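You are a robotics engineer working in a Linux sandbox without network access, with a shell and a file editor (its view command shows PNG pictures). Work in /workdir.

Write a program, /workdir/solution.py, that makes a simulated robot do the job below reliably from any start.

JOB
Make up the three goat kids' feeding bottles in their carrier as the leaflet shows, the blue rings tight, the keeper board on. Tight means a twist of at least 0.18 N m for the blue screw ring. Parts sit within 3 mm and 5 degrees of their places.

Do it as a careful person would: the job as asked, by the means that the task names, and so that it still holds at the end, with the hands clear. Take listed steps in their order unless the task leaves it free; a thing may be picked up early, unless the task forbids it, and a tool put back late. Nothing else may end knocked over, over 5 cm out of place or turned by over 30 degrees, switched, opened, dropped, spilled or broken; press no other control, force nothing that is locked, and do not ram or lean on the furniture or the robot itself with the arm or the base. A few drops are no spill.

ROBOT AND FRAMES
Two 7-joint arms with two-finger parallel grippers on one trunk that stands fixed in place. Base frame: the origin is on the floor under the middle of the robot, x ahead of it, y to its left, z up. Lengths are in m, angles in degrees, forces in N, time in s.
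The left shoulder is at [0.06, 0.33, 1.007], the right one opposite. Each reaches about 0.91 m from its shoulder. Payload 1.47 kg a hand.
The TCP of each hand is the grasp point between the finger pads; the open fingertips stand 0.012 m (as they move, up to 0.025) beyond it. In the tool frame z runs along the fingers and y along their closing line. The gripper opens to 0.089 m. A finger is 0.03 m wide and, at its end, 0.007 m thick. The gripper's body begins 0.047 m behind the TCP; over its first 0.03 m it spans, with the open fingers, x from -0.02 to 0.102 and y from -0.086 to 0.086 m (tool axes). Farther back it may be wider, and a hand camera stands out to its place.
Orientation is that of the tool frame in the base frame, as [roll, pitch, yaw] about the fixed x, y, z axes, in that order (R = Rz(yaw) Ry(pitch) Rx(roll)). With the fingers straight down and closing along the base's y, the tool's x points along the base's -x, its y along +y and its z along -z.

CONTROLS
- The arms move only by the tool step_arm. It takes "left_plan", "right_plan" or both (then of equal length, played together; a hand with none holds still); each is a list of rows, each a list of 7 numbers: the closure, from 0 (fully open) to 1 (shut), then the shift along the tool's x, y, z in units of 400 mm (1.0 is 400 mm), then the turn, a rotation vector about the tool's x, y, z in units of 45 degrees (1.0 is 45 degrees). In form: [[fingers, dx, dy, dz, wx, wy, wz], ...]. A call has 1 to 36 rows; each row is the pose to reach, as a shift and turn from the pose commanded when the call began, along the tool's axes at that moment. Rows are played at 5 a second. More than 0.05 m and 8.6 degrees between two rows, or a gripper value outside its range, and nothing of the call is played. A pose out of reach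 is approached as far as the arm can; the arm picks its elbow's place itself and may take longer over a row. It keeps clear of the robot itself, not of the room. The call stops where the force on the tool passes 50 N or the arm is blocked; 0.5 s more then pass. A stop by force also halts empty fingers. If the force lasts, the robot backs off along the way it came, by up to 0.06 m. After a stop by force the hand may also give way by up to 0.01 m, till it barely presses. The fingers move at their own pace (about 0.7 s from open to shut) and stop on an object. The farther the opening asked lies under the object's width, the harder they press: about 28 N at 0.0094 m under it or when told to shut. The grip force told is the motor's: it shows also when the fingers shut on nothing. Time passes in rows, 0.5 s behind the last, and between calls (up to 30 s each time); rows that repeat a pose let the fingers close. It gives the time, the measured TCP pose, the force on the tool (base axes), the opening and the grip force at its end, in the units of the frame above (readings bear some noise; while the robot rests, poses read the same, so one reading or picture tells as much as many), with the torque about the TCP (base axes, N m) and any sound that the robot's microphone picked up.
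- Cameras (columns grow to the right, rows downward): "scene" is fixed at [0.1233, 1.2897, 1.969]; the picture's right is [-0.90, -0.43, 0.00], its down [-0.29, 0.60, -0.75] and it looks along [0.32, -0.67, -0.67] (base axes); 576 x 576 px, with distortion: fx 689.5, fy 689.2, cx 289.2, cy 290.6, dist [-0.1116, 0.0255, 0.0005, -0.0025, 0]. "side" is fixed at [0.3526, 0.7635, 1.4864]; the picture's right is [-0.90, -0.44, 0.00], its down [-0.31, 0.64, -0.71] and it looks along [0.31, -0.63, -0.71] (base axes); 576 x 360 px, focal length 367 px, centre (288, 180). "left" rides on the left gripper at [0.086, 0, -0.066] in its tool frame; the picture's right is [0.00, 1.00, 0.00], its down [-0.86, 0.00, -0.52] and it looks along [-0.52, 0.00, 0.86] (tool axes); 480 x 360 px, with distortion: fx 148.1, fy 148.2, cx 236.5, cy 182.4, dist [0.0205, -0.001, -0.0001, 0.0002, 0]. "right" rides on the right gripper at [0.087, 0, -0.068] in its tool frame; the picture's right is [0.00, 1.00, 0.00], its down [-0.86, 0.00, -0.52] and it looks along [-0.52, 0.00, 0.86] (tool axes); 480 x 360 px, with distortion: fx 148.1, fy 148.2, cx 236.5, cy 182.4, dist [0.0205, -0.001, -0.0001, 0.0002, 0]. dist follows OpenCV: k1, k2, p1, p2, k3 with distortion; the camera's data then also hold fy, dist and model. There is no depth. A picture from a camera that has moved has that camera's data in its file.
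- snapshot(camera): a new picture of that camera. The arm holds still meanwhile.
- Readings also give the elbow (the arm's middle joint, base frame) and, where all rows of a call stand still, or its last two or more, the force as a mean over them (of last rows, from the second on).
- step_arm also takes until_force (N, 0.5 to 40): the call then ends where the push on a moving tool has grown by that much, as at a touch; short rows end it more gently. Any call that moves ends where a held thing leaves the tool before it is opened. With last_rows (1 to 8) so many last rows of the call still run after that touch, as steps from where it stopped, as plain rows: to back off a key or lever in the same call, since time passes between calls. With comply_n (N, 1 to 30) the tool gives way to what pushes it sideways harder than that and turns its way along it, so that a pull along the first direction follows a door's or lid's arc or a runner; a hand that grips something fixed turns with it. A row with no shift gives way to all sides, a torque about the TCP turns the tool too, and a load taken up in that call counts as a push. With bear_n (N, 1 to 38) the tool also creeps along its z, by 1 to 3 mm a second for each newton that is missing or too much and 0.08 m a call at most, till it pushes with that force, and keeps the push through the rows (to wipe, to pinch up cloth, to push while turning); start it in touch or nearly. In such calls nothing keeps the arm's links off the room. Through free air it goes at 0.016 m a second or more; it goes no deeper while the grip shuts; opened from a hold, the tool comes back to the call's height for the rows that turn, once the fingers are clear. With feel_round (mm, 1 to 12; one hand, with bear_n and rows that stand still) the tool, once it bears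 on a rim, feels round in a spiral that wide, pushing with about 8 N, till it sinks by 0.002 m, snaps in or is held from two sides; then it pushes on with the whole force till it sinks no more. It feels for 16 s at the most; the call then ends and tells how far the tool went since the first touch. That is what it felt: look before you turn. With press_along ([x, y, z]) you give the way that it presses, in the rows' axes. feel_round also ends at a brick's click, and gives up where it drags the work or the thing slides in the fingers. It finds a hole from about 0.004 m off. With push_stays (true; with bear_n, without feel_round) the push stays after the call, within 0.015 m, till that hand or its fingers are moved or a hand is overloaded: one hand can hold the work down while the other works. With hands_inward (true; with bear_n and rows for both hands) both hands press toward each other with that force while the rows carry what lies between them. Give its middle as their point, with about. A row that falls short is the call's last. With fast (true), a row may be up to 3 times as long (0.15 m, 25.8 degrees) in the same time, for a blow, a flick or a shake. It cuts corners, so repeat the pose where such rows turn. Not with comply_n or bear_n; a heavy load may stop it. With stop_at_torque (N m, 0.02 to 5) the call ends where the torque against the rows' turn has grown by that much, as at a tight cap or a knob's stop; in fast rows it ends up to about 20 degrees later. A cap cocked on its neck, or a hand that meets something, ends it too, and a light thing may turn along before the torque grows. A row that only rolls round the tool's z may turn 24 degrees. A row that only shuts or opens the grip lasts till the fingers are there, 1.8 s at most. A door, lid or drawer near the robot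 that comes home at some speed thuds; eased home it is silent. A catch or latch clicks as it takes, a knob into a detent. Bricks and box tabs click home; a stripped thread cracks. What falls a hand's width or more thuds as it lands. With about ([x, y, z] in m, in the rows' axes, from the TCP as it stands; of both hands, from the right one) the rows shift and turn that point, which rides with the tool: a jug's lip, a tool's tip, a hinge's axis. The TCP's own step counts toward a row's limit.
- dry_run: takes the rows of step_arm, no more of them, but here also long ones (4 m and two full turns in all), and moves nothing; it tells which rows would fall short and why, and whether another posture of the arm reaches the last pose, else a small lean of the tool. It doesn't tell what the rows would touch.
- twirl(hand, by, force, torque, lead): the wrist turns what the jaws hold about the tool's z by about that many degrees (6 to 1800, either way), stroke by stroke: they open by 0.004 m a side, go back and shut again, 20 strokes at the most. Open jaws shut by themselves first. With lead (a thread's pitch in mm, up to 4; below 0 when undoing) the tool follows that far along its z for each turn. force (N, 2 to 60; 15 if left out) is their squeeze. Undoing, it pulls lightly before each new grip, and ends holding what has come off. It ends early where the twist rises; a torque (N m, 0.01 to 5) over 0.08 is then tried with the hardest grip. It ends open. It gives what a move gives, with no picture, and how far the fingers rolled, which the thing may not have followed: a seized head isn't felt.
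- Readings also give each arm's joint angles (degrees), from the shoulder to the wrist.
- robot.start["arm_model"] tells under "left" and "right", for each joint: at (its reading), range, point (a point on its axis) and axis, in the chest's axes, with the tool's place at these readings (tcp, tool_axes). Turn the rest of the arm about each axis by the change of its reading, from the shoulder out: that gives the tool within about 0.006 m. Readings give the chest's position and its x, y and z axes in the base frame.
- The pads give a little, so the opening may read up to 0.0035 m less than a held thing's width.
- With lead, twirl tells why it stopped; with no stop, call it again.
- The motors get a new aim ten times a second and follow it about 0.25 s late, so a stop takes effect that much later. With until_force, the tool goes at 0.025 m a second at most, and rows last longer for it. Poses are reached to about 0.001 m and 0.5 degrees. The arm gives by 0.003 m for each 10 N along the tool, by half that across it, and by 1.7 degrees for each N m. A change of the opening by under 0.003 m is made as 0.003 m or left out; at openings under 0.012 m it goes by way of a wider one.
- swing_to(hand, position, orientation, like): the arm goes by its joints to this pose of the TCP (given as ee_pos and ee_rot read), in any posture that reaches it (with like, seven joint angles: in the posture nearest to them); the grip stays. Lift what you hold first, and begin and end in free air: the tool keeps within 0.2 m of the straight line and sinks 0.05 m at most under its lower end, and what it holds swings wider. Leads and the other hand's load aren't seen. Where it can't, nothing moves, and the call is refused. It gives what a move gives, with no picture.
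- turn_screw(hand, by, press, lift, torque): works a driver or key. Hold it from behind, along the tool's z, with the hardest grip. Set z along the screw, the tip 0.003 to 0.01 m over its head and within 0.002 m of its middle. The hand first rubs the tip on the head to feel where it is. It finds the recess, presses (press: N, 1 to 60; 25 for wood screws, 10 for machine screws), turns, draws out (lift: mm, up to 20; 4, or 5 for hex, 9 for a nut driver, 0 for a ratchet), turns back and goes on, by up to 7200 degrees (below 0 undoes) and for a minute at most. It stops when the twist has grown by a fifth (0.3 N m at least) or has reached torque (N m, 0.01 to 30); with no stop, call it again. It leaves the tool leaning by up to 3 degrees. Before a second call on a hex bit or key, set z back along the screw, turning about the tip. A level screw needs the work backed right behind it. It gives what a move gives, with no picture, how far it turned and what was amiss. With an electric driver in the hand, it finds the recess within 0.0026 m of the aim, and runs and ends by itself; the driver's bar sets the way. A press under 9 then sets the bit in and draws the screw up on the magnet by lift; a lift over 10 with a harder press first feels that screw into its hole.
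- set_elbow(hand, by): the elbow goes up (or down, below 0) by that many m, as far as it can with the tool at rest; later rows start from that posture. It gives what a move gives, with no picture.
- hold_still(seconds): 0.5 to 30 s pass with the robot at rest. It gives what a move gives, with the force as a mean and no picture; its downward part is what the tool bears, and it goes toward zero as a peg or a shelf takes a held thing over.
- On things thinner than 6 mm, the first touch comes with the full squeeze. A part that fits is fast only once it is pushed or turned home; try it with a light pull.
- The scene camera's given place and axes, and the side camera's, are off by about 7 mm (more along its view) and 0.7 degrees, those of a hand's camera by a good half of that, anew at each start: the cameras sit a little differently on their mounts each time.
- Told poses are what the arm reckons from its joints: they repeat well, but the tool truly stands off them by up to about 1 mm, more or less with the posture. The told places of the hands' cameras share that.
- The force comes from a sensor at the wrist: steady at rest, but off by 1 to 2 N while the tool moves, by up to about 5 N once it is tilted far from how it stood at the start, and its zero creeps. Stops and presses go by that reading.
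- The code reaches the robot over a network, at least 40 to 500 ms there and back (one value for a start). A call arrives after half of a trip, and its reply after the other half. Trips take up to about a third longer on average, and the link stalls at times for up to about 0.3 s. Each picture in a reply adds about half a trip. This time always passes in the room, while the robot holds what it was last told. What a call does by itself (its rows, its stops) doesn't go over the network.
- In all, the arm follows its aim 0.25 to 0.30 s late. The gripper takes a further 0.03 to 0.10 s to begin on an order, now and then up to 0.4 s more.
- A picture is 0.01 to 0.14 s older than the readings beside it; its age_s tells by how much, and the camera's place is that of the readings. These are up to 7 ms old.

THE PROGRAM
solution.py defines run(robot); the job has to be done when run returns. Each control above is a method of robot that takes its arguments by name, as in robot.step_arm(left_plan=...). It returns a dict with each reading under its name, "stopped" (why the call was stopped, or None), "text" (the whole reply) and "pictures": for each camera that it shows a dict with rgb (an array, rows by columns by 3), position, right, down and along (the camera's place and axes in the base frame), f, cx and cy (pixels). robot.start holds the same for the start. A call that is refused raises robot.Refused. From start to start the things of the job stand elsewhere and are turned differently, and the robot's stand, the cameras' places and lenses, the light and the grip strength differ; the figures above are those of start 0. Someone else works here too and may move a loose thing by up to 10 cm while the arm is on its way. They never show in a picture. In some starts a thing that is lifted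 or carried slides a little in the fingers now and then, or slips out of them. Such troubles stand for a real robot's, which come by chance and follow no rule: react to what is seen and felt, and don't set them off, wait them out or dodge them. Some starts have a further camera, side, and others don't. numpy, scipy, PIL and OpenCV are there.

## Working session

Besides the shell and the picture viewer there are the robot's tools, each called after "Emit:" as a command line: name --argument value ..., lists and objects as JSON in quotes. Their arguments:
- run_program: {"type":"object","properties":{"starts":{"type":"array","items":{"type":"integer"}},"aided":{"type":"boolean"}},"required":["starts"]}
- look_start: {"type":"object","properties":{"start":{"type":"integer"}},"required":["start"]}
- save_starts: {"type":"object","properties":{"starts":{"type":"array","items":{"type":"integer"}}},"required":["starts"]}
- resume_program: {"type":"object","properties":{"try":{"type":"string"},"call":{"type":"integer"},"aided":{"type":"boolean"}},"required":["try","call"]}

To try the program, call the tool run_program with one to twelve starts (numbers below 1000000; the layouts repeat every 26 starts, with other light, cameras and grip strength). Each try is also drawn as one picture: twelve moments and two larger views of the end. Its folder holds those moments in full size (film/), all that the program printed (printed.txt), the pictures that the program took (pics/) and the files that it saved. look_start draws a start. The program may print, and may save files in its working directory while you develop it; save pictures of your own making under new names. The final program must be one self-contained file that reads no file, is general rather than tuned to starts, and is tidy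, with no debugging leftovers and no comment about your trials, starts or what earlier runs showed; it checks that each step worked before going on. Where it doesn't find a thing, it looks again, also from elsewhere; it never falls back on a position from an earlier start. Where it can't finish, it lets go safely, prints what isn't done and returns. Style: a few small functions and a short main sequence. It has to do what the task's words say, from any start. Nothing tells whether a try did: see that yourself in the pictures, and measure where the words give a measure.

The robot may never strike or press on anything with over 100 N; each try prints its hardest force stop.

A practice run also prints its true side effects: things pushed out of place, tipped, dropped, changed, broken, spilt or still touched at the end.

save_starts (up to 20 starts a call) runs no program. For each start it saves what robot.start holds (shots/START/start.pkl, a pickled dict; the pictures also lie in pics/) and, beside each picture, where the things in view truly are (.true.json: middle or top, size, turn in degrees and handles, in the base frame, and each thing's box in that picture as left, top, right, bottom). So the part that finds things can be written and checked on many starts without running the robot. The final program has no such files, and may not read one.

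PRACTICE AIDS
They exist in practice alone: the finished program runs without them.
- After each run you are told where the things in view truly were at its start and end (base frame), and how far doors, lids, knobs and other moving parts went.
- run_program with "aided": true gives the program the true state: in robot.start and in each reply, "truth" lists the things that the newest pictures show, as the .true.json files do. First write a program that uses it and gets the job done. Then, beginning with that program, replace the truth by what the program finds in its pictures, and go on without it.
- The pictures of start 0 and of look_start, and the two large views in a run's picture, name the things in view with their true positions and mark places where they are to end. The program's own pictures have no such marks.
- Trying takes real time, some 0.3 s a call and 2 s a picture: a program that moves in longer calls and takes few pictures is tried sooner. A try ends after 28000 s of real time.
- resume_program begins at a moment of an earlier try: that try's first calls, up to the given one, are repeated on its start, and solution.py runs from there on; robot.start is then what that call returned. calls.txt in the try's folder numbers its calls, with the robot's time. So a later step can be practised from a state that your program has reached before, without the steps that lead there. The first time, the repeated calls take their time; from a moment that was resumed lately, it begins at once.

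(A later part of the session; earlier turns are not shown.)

View /workdir/tmp/show.png

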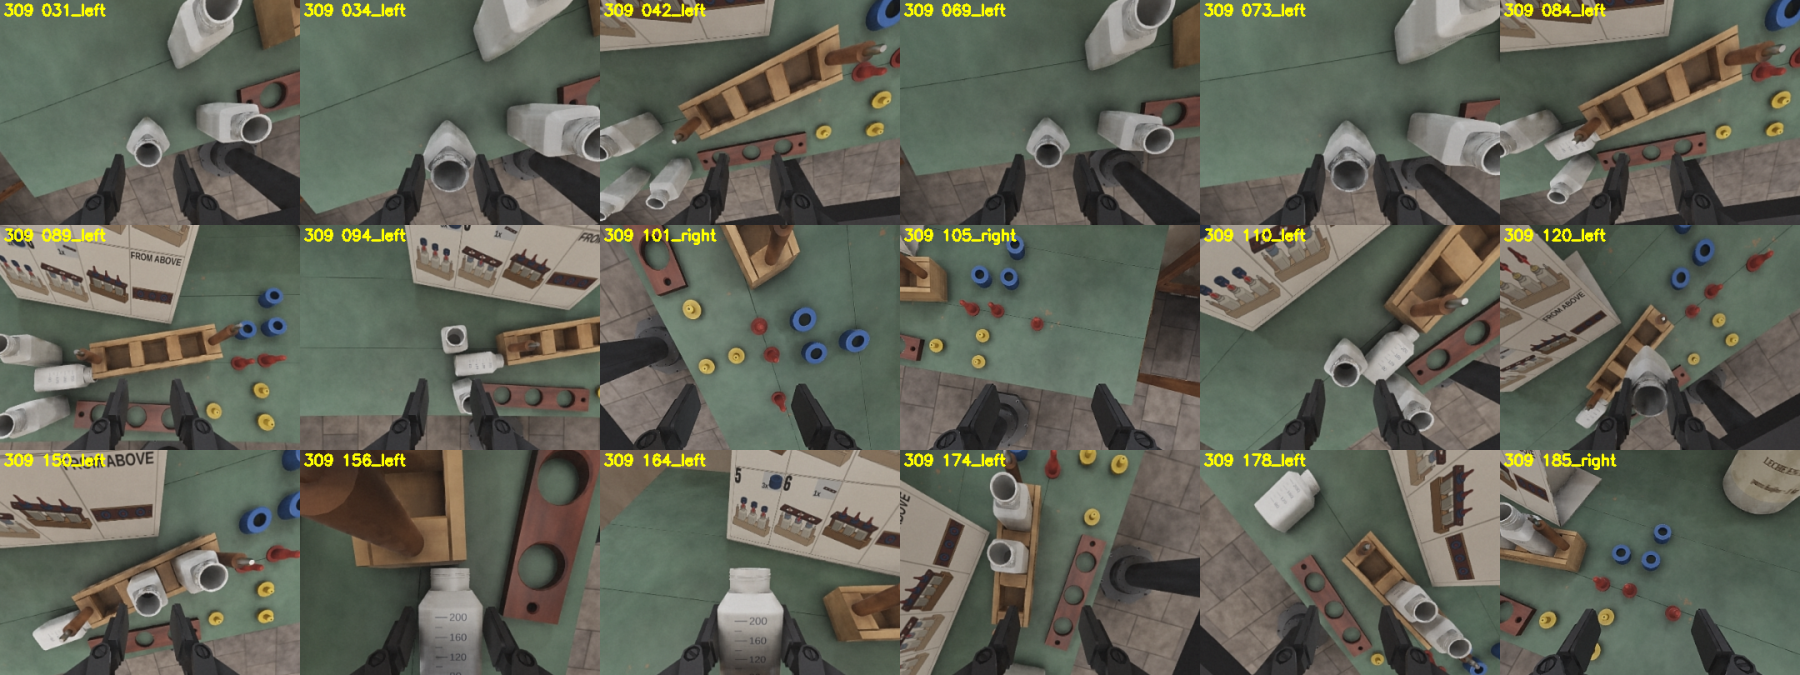

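View /workdir/tmp/show2.png

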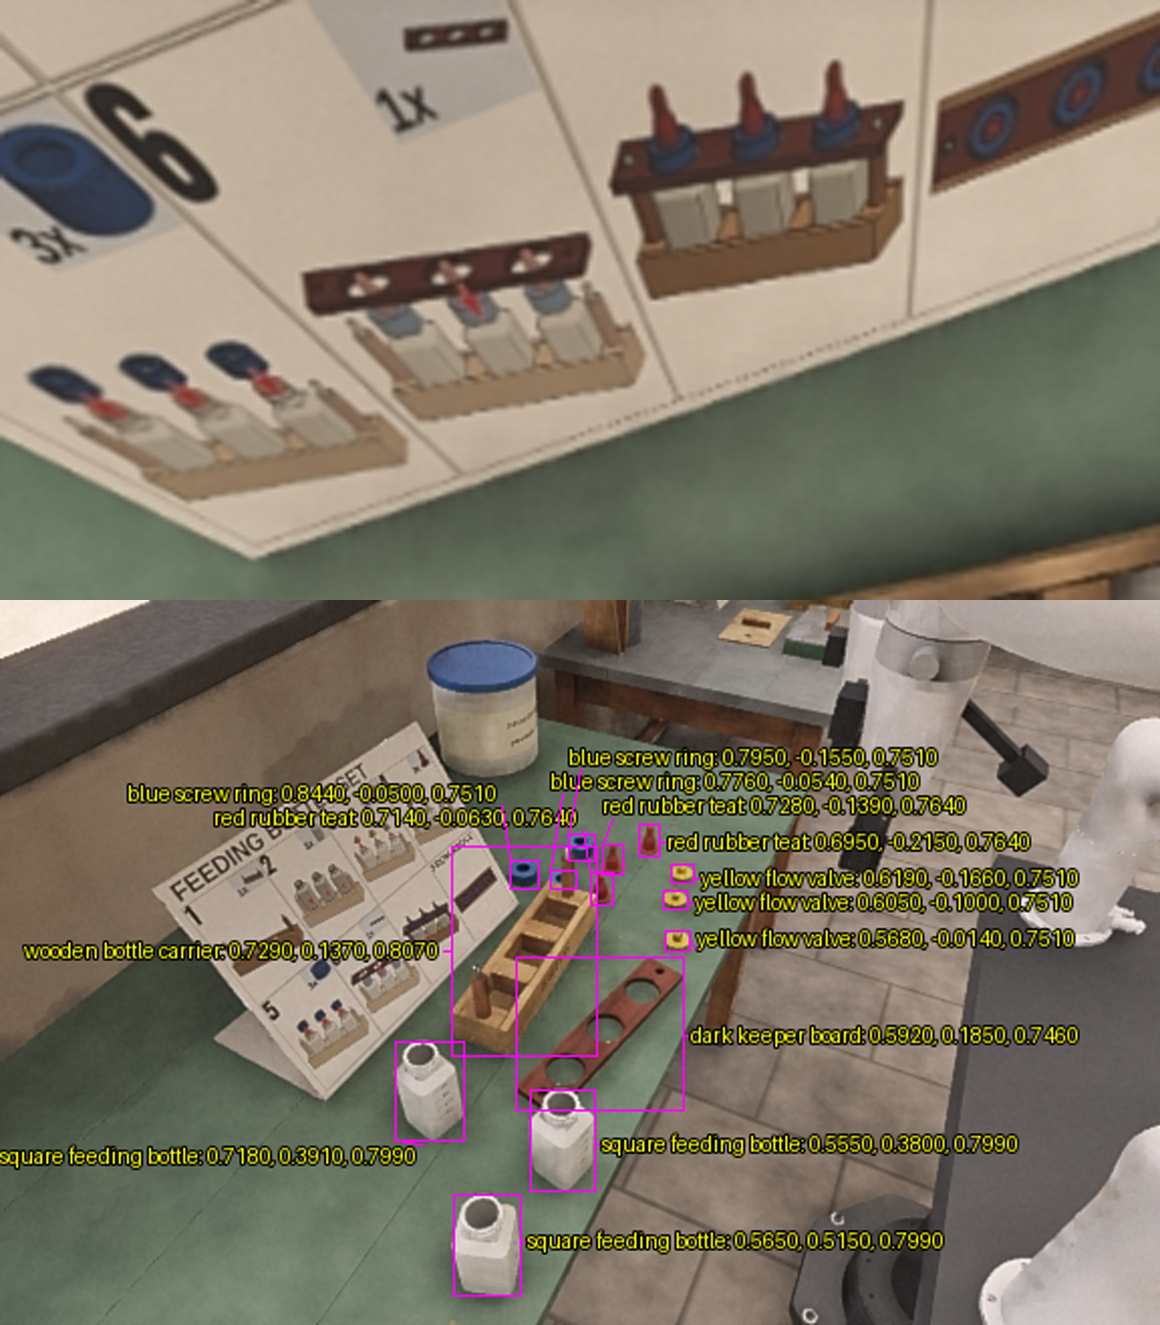

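```bash
cd /workdir; ls; wc -l solution.py; cmp solution.py tmp/src_060/solution.py 2>/dev/null; ls tmp/src_060
```

```text
__pycache__
dev
pics
runs
shots
solution.py
src
start0
tmp
1131 solution.py
a_head.py
b_shapes.py
c_view.py
d_find.py
e_arm.py
f_plan.py
g_job.py
```

```bash
cd /workdir; sed -n 1,420p solution.py
```

```text
"""Make up three feeding bottles in their carrier: bottles, valves, teats, rings, keeper board.

Things are found by colour in the hand cameras and measured by fitting their outlines to edges.
The left arm assembles; the right arm passes it whatever it cannot take itself.
"""
import copy
from contextlib import suppress
from itertools import product

import cv2
import numpy as np
from scipy.spatial import cKDTree
from scipy.spatial.transform import Rotation

UP = np.array([0.0, 0.0, 1.0])
TABLE, TABLE_EDGE = 0.74, 0.5


# ---------------------------------------------------------------- shapes

def disc(radius, z, x=0.0):
    a = np.linspace(0, 2 * np.pi, 32, endpoint=False)
    return np.column_stack([x + radius * np.cos(a), radius * np.sin(a), np.full(32, z)])


def slab(half_x, half_y, z, x=0.0, corner=0.0002):
    """A rectangle with rounded corners."""
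    a = np.radians([q + d for q in (0, 90, 180, 270) for d in (0.01, 30, 60, 89.99)])
    xs = np.sign(np.cos(a)) * (half_x - corner) + corner * np.cos(a)
    ys = np.sign(np.sin(a)) * (half_y - corner) + corner * np.sin(a)
    return np.column_stack([x + xs, ys, np.full(16, z)])


SMALL = ('valve', 'teat', 'ring')
POCKETS, POSTS = (-0.084, 0.0, 0.084), (-0.128, 0.128)
# Height of each part's foot over the carrier's when it is home.
SEATS = {'bottle': .015, 'valve': .125, 'teat': .135, 'ring': .119, 'board': .116}
# Convex pieces of each kind, as stacks of outlines over the middle of its foot.
SOLIDS = {
    'bottle': [[slab(.026, .026, .004, corner=.0083), slab(.026, .026, .0874, corner=.0083), disc(.0217, .097)],
               [disc(.0177, .097), disc(.0177, .118)]],
    'valve': [[disc(.0175, .0083), disc(.0175, .0102)], [disc(.008, .0102), disc(.007, .0225)],
              [disc(.0144, 0), disc(.0144, .0083)]],
    'teat': [[disc(.017, 0), disc(.017, .004)], [disc(.011, .004), disc(.011, .018), disc(.0065, .0296)],
             [disc(.006, .0296), disc(.0062, .043), disc(.0035, .0478)]],
    'ring': [[disc(.0214, 0), disc(.0214, .022)]],
    'board': [[slab(.1423, .0296, .011)]],
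    'carrier': [[slab(.1418, .0389, .003), slab(.1418, .0389, .0522)]]
    + [[disc(.0096, .0522, x), disc(.0096, .1164, x)] for x in POSTS],
    'leaflet': [[slab(.209, .008, 0) - (0, .0875, 0)], [slab(.21, .0965, 0)],
                [slab(.21, .001, 0) - (0, .0955, 0), slab(.21, .001, .265) + (0, .028, 0)]]}
# Rims of the openings in their tops.
OPENINGS = {'bottle': [disc(.0147, .118)], 'ring': [disc(.0112, .022)],
            'board': [disc(.024, .011, x) for x in POCKETS],
            'carrier': [slab(.0266, .0268, .0495, x) for x in POCKETS]}
# CHANNEL is the mix of red, green and blue in which a kind stands out.
# HUE is its log(red / green) and log(blue / green), and how far a pixel may be off them.
CHANNEL = {'bottle': (0, 0, 1), 'valve': (.5, .5, -1), 'teat': (1, -1, 0), 'ring': (-.5, -.5, 1),
           'board': (1, -1, 0), 'carrier': (1, 0, -1), 'leaflet': (2, -2, 0)}
HUE = {'bottle': (.17, .11, .06), 'valve': (.29, -.52, .28), 'teat': (.92, .01, .28), 'ring': (-.16, .51, .28),
       'board': (.49, .04, .14), 'carrier': (.4, -.16, .14), 'leaflet': (.21, .08, .1)}
YAWS = {'bottle': range(-125, -45, 15), 'board': range(-180, 0, 4), 'carrier': range(-180, 0, 4),
        'leaflet': range(-130, -49, 4)}


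class Thing:
    """A part, with the middle of its foot and its axes in the base frame.

    The carrier's load lists the parts fitted so far, each as its kind and its place along the carrier."""

    def __init__(self, kind, p, yaw=0.0, load=()):
        self.kind, self.p, self.R, self.load = kind, np.array(p, float), turn_about(UP, yaw), list(load)

    @property
    def yaw(self):
        return heading_of(self.R)

    @property
    def tilt(self):
        return np.degrees(np.arccos(np.clip(self.R[2, 2], -1, 1)))

    @property
    def pointing(self):
        """The heading toward which its top is tilted."""
        return np.degrees(np.arctan2(self.R[1, 2], self.R[0, 2]))

    @property
    def upright(self):
        return self.tilt < 8

    @property
    def fallen(self):
        return self.tilt > 55

    def at(self, points):
        return self.p + np.asarray(points) @ self.R.T

    @property
    def corners(self):
        return self.at(np.vstack([outline for stack in SOLIDS[self.kind] for outline in stack]))

    @property
    def middle(self):
        return (self.corners.min(0) + self.corners.max(0)) / 2

    def seated(self, kind, x):
        return Thing(kind, self.at((x, 0, SEATS[kind])), self.yaw)

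    def bears(self, thing):
        return np.all(abs((thing.middle - self.p) @ self.R)[:2] < (0.14, 0.04))

    @property
    def riders(self):
        return [self.seated(*entry) for entry in self.load]


def turn_about(axis, degrees):
    return Rotation.from_rotvec(axis * degrees, degrees=True).as_matrix()


def heading_of(R):
    return np.degrees(np.arctan2(R[1, 0], R[0, 0]))


def fingertip(opening):
    """How far the fingertips stand beyond the TCP."""
    return 0.055 * np.sqrt(1 - (0.64 - (0.089 - opening) / 0.11) ** 2) - 0.0302


# ---------------------------------------------------------------- pictures

class View:
    """A picture of a hand camera, in colours relative to the green table's.

    mount is the camera's shift and turn on its bracket."""

    def __init__(self, picture, mount, p, R, opening):
        self.picture, self.mount, self.p, self.R, self.opening = picture, mount, p, R, opening
        rgb = cv2.GaussianBlur(picture['rgb'].astype(np.float32), (0, 0), 0.7)
        greenness = rgb[..., 1] - np.maximum(rgb[..., 0], rgb[..., 2])
        self.rgb = rgb / np.median(rgb[greenness >= np.percentile(greenness, 88)], 0)
        self.told_axes = np.array([picture['right'], picture['down'], picture['along']])

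    def coloured_like(self, kind):
        red, green, blue = np.log(self.rgb + 0.03).transpose(2, 0, 1)
        u, v, tolerance = HUE[kind]
        bright = green > (-0.3 if kind == 'bottle' else -3)
        return np.float32(bright & (np.hypot(red - green - u, blue - green - v) < tolerance))

    @property
    def eye(self):
        return self.picture['position'] + self.mount[:3] @ self.told_axes

    def project(self, points, limit=2.5):
        pic = self.picture
        d = (points - self.eye) @ (self.told_axes.T @ Rotation.from_rotvec(self.mount[3:]).as_matrix())
        x, y = (np.clip(d[..., k] / np.maximum(d[..., 2], 1e-3), -limit, limit) for k in (0, 1))
        k1, k2, p1, p2, k3 = pic['dist']
        r = np.minimum(x * x + y * y, 12.5)
        grow = 1 + r * (k1 + r * (k2 + r * k3))
        return np.stack([pic['cx'] + pic['f'] * (x * grow + 2 * p1 * x * y + p2 * (r + 2 * x * x)),
                         pic['cy'] + pic['fy'] * (y * grow + 2 * p2 * x * y + p1 * (r + 2 * y * y))], -1)

    def paint(self, image, points, value):
        """Fill in as much of a convex piece as lies in front of the camera."""
        depth = (points - self.eye) @ self.told_axes[2:].T - 0.015
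        front = depth[:, 0] > 0
        if front.any():
            near, far = points[front, None], points[~front]
            cuts = near + (far - near) * depth[front, None] / (depth[front, None] - depth[~front])
            pixels = self.project(np.vstack([points[front], cuts.reshape(-1, 3)]), limit=200)
            cv2.fillConvexPoly(image, cv2.convexHull(np.int32(pixels * 16)), value, shift=4)

    def cover(self, things):
        """For each pixel, the height of the tallest known thing in it; the gripper counts as infinite."""
        image = np.zeros(self.rgb.shape[:2], np.float32)
        pieces = [t.at(np.vstack(s)) for t in things for s in SOLIDS[t.kind]]
        for points in sorted(pieces, key=lambda s: s[:, 2].max()):
            self.paint(image, points, float(points[:, 2].max()))
        inner, tip = self.opening / 2, fingertip(self.opening)
        for side in (-1, 1):
            pad = [(x, side * (inner + y), tip + z) for x in (-.015, .015)
                   for y, z in ((0, 0), (.007, 0), (.0085, -.008), (0, -.045), (.0085, -.045))]
            link = [(x, side * y, z) for x in (-.016, .016) for y, z in (
                (inner + .004, tip - .036), (inner + .017, tip - .036), (.02, -.06), (.3 * inner + .055, -.06))]
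            for piece in (pad, link):
                self.paint(image, self.p + np.array(piece) @ self.R.T, 9.0)
        image[288:] = 9.0
        return cv2.dilate(image, np.ones((3, 3)))


def sample(image, pixels, outside=0.0):
    shape = pixels.shape[:-1] + image.shape[2:]
    if not pixels.size:
        return np.zeros(shape)
    grid = np.float32(pixels).reshape(len(pixels), -1, 2)
    return cv2.remap(image, grid, None, cv2.INTER_LINEAR, borderValue=(outside,) * 3).reshape(shape)


def trace(view, points):
    """Places about 2 pixels apart on a convex piece's outline, with their outward normals."""
    pixels = np.float32(view.project(points))
    order = cv2.convexHull(pixels, returnPoints=False)[:, 0]
    corners, pixels = points[order], pixels[order]
    steps = np.roll(pixels, -1, 0) - pixels
    lengths = np.hypot(*steps.T) + 1e-6
    run = np.concatenate([[0], np.cumsum(lengths)])
    along = np.arange(0, run[-1], max(2.0, run[-1] / 300))
    k = np.searchsorted(run, along, 'right') - 1
    share = ((along - run[k]) / lengths[k])[:, None]
    places = corners[k] + share * (np.roll(corners, -1, 0) - corners)[k]
    return places, np.column_stack([steps[k, 1], -steps[k, 0]]) / lengths[k, None]


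def outlines(view, thing, cover):
    """Places on the thing's visible edges, and the normals that point off it."""
    pieces = [trace(view, thing.at(np.vstack(s))) for s in SOLIDS[thing.kind]]
    places, normals = map(np.vstack, zip(*pieces))
    pixels, owner = view.project(places), np.repeat(range(len(pieces)), [len(n) for _, n in pieces])
    outer = np.all([(owner == k) | ((pixels @ n.T - (pixels[owner == k] * n).sum(1)).max(1) >= 0)
                    for k, (_, n) in enumerate(pieces)], 0)
    places, normals = places[outer], normals[outer]
    for rim in OPENINGS.get(thing.kind, []):
        more, outward = trace(view, thing.at(rim))
        places, normals = np.vstack([places, more]), np.vstack([normals, -outward])
    visible = sample(cover, view.project(places), 9.0) < places[:, 2] + 0.001
    return places[visible], normals[visible]


def edge_offsets(view, places, normals, kind, reach):
    """How far along each normal the picture's nearest strong edge lies (NaN for none)."""
    steps = np.arange(-reach - 1, reach + 1.1, 0.5)
    pixels = view.project(places)[:, None] + normals[:, None] * steps[:, None]
    profile = sample(view.rgb, pixels, np.nan) @ CHANNEL[kind]
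    drop = np.nan_to_num(profile[:, :-2] - profile[:, 2:])
    before, here, after = drop[:, :-2], drop[:, 1:-1], drop[:, 2:]
    steps = steps[2:-2]
    peaks = np.where((here >= before) & (here > after) & (here > 0.03), here, 0)
    best = np.arange(len(places)), np.argmax(peaks / (1 + (steps / reach) ** 2), 1)
    shift = 0.25 * (after - before)[best] / np.maximum((2 * here - before - after)[best], 1e-6)
    return np.where(peaks[best] > 0, steps[best[1]] + shift, np.nan)


def edge_equations(view, thing, cover, reach, pivot):
    """Edge offsets (in pixels or mm, whichever is coarser), and their slopes by pose and mount."""
    places, normals = outlines(view, thing, cover)
    if not len(places):
        return np.zeros((0, 13))
    slopes = view.project(places + 1e-4 * np.eye(3)[:, None]) - view.project(places)
    g = (slopes * normals).sum(-1).T / 1e-4
    rows = np.column_stack([edge_offsets(view, places, normals, thing.kind, reach), g, np.cross(places - pivot, g),
                            -g @ view.told_axes.T, -np.cross(places - view.eye, g) @ view.told_axes.T])
    return rows / np.maximum(1, np.linalg.norm(g, axis=1) / 1000)[:, None]


# How far a fit may expect to shift (m) and turn (rad) a thing.
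STANDING = (.05, .05, 1e-5, 1e-5, 1e-5, .5)
LYING = (.02, .02, .003, .2, .2, .5)
IN_HAND = (.0015, .0015, .005, .02, .02, .02)
ON_SEAT = (.004, .004, .006, .05, .05, .2)
ASKEW = (.01, .01, .008, .25, .25, .2)


def fit(things, views, others=(), freedom=STANDING, mount=False, reaches=(6, 4, 3, 2, 2, 2)):
    """Move the things (and the camera's mount) until their outlines lie on edges.

    Sets each thing's support: the share of its visible outline that met an edge."""
    size = 6 * len(things) + 6
    spread = np.concatenate([np.tile(freedom, len(things)), np.repeat([.004, .007] if mount else [1e-6] * 2, 3)])
    moved = np.zeros(size)
    for reach in reaches:
        normal, right = np.diag(spread ** -2.0), -moved / spread ** 2
        for k, thing in enumerate(things):
            riders = thing.riders
            scene = [*things, *others, *riders]
            rows = np.vstack([edge_equations(v, part, v.cover([t for t in scene if t is not part]), reach, thing.p)
                              for v in views for part in (thing, *riders)])
            thing.seen = len(rows)
            rows = rows[np.isfinite(rows[:, 0])]
            thing.support = np.clip(1.75 - abs(rows[:, 0]), 0, 1).sum() / max(thing.seen, 20)
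            weighted = rows[:, 1:].T / (1 + (3 * rows[:, 0] / reach) ** 2)
            index = np.r_[6 * k:6 * k + 6, size - 6:size]
            normal[np.ix_(index, index)] += weighted @ rows[:, 1:]
            right[index] += weighted @ rows[:, 0]
        step = np.linalg.solve(normal, right)
        moved += step
        for thing, change in zip(things, step.reshape(-1, 6)):
            thing.p, thing.R = thing.p + change[:3], Rotation.from_rotvec(change[3:]).as_matrix() @ thing.R
        if mount:
            views[0].mount += step[-6:]


FAIR, GOOD = 0.6, 0.8
# Tilts at which parts can rest on the table by themselves.
RESTS = {'bottle': (0, 90), 'valve': (0, 69, 134), 'teat': (0, 106), 'ring': (0, 90, 180)}
CELL = 0.004
GRID = np.stack(np.meshgrid(np.arange(0.42, 1.25, CELL), np.arange(-0.55, 0.8, CELL), indexing='ij'), -1)


def colour_map(kinds, views, known, z):
    """For each grid cell at this height, the share of the views in which it has one of the kinds' colours."""
    places = np.dstack([GRID, np.full(GRID.shape[:2], z)])
    votes, seen = 0.03, 0.1
    for view in views:
        pixels = view.project(places)
        free = sample(view.cover(known), pixels, 9.0) < z
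        coloured = np.max([view.coloured_like(kind) for kind in kinds], 0)
        votes, seen = votes + free * sample(coloured, pixels), seen + free
    return np.float32(votes / seen)


def stencil(outline, yaw, openings=()):
    half = int(np.hypot(*outline[:, :2].T).max() / CELL) + 5
    image = np.zeros((2 * half + 1,) * 2, np.float32)
    for value, rim in [(1.0, outline)] + [(0.0, rim) for rim in openings]:
        cells = (rim @ turn_about(UP, yaw).T)[:, 1::-1] / CELL + half
        cv2.fillConvexPoly(image, np.int32(cells * 16), value, shift=4)
    return image


def candidates(kind, views, known, count, load=(), fallen=False):
    """The places on the table where the kind's colour best fills its shape, and no more than that."""
    layers, yaws, scores = SOLIDS[kind][0], YAWS.get(kind, [0]), []
    if fallen:
        layers, yaws = ([slab(.057, .026, .026)], range(0, 180, 10)) if kind == 'bottle' else ([disc(.017, .014)], [0])
    maps = [colour_map({kind, *(k for k, _ in load)}, views, known, TABLE + o[0, 2]) for o in layers]
    for yaw in yaws:
        score = 0
        for outline, image in zip(layers, maps):
            inside = stencil(outline, yaw, OPENINGS[kind] if kind == 'board' else ())
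            around = cv2.dilate(inside, np.ones((7, 7))) - cv2.dilate(inside, np.ones((3, 3)))
            score = score + cv2.filter2D(image, -1, inside / inside.sum() - 0.6 * around / around.sum())
        scores.append(score / len(layers))
    best, found = np.max(scores, 0) * (GRID[..., 0] > (0.75 if kind == 'leaflet' else 0.5)), []
    while len(found) < count and best.max() > 0.2:
        cell = np.unravel_index(best.argmax(), best.shape)
        found.append(Thing(kind, [*GRID[cell], TABLE], yaws[np.argmax([s[cell] for s in scores])]))
        best[np.linalg.norm(GRID - GRID[cell], axis=2) < 0.035] = 0
    return found


def has_its_colour(thing, views, others):
    """Whether the pictures show the kind's colour inside the thing's outline."""
    hits = []
    for view in views:
        places, normals = outlines(view, thing, view.cover(others))
        hits.extend(sample(view.coloured_like(thing.kind), view.project(places) - 2 * normals))
    return sum(hits) > 0.2 * len(hits)


def shows_bore(view, valve):
    """Whether the dark bore shows in the middle of the valve's stem, as it does unless the valve is cocked."""
    bore, stem = (sample(view.rgb[..., 0], view.project(valve.at(disc(r, .0225)))).min() for r in (.0005, .0045))
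    return bore < 0.85 * stem


def measure(thing, views, others, **options):
    """A copy of the thing, moved to where the pictures show it. Its support tells how well they do."""
    trial = copy.copy(thing)
    fit([trial], views, others, **options)
    if thing.kind in SMALL and not has_its_colour(trial, views, others):
        trial.support = 0.0
    return trial


def is_new(thing, known):
    return all(np.linalg.norm(thing.middle - t.middle) > 0.02 for t in known if t.kind == thing.kind)


def find(kind, views, known, count=1, load=()):
    """Things of this kind that stand on the table and are not among the known ones."""
    found = []
    shifts = (*POCKETS, -0.015, 0.015) if kind in ('carrier', 'board') else (0,)
    turns = (0, -30, 30) if kind == 'bottle' else (0,)
    for guess in candidates(kind, views, known, count + 3, load) if count else ():
        thing = max((measure(Thing(kind, guess.at((x, 0, 0)), guess.yaw + turn, load), views, known + found,
                             reaches=(10, 6, 4, 3, 2, 2)) for x in shifts for turn in turns), key=lambda t: t.support)
        if kind == 'bottle':
            thing.R = turn_about(UP, (thing.yaw + 135) % 90 - 135)
        if thing.support > FAIR and is_new(thing, known + found):
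            found.append(thing)
        if len(found) == count:
            break
    return found


def lying(kind, place, pointing, tilt, roll=0):
    """A part that lies on the table at this place, rolled about its own axis."""
    thing = Thing(kind, place)
    thing.R = Rotation.from_euler('ZYZ', (pointing, tilt, roll), degrees=True).as_matrix()
    thing.p -= (*(thing.middle - thing.p)[:2], thing.corners[:, 2].min() - TABLE)
    return thing


def fallen_poses(guess):
    """The ways in which a part may lie or lean near the guessed place."""
    if guess.kind == 'bottle':
        ways = product((-.02, -.01, 0, .01, .02), (0, 180), (0, 45))
        return [lying('bottle', guess.at((x, 0, 0)), guess.yaw + turn, 90, roll) for x, turn, roll in ways]
    return [lying(guess.kind, guess.p, *way) for way in product(range(0, 360, 45), (30, *RESTS[guess.kind][1:]))]


def askew_poses(seated):
    """The ways in which a part may have caught on its seat."""
    for pointing, tilt in product(range(0, 360, 45), (10, 30)):
        thing = copy.copy(seated)
        thing.p, thing.R = seated.p + UP * 0.003, turn_about(ahead(pointing), tilt) @ seated.R
        yield thing


def nearest(views, thing):
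    return sorted(views, key=lambda view: np.linalg.norm(view.eye - thing.p))[:5]


def find_lost(thing, views, known):
    """The best match for a thing that may stand, lie or lean anywhere; None if there is none."""
    kind = thing.kind
    found = [] if kind in SMALL else find(kind, views, known, load=thing.load)
    for guess in candidates(kind, views, known, 2, fallen=True) if kind in RESTS else ():
        trials = [measure(fallen, nearest(views, guess), known, freedom=LYING) for fallen in fallen_poses(guess)]
```

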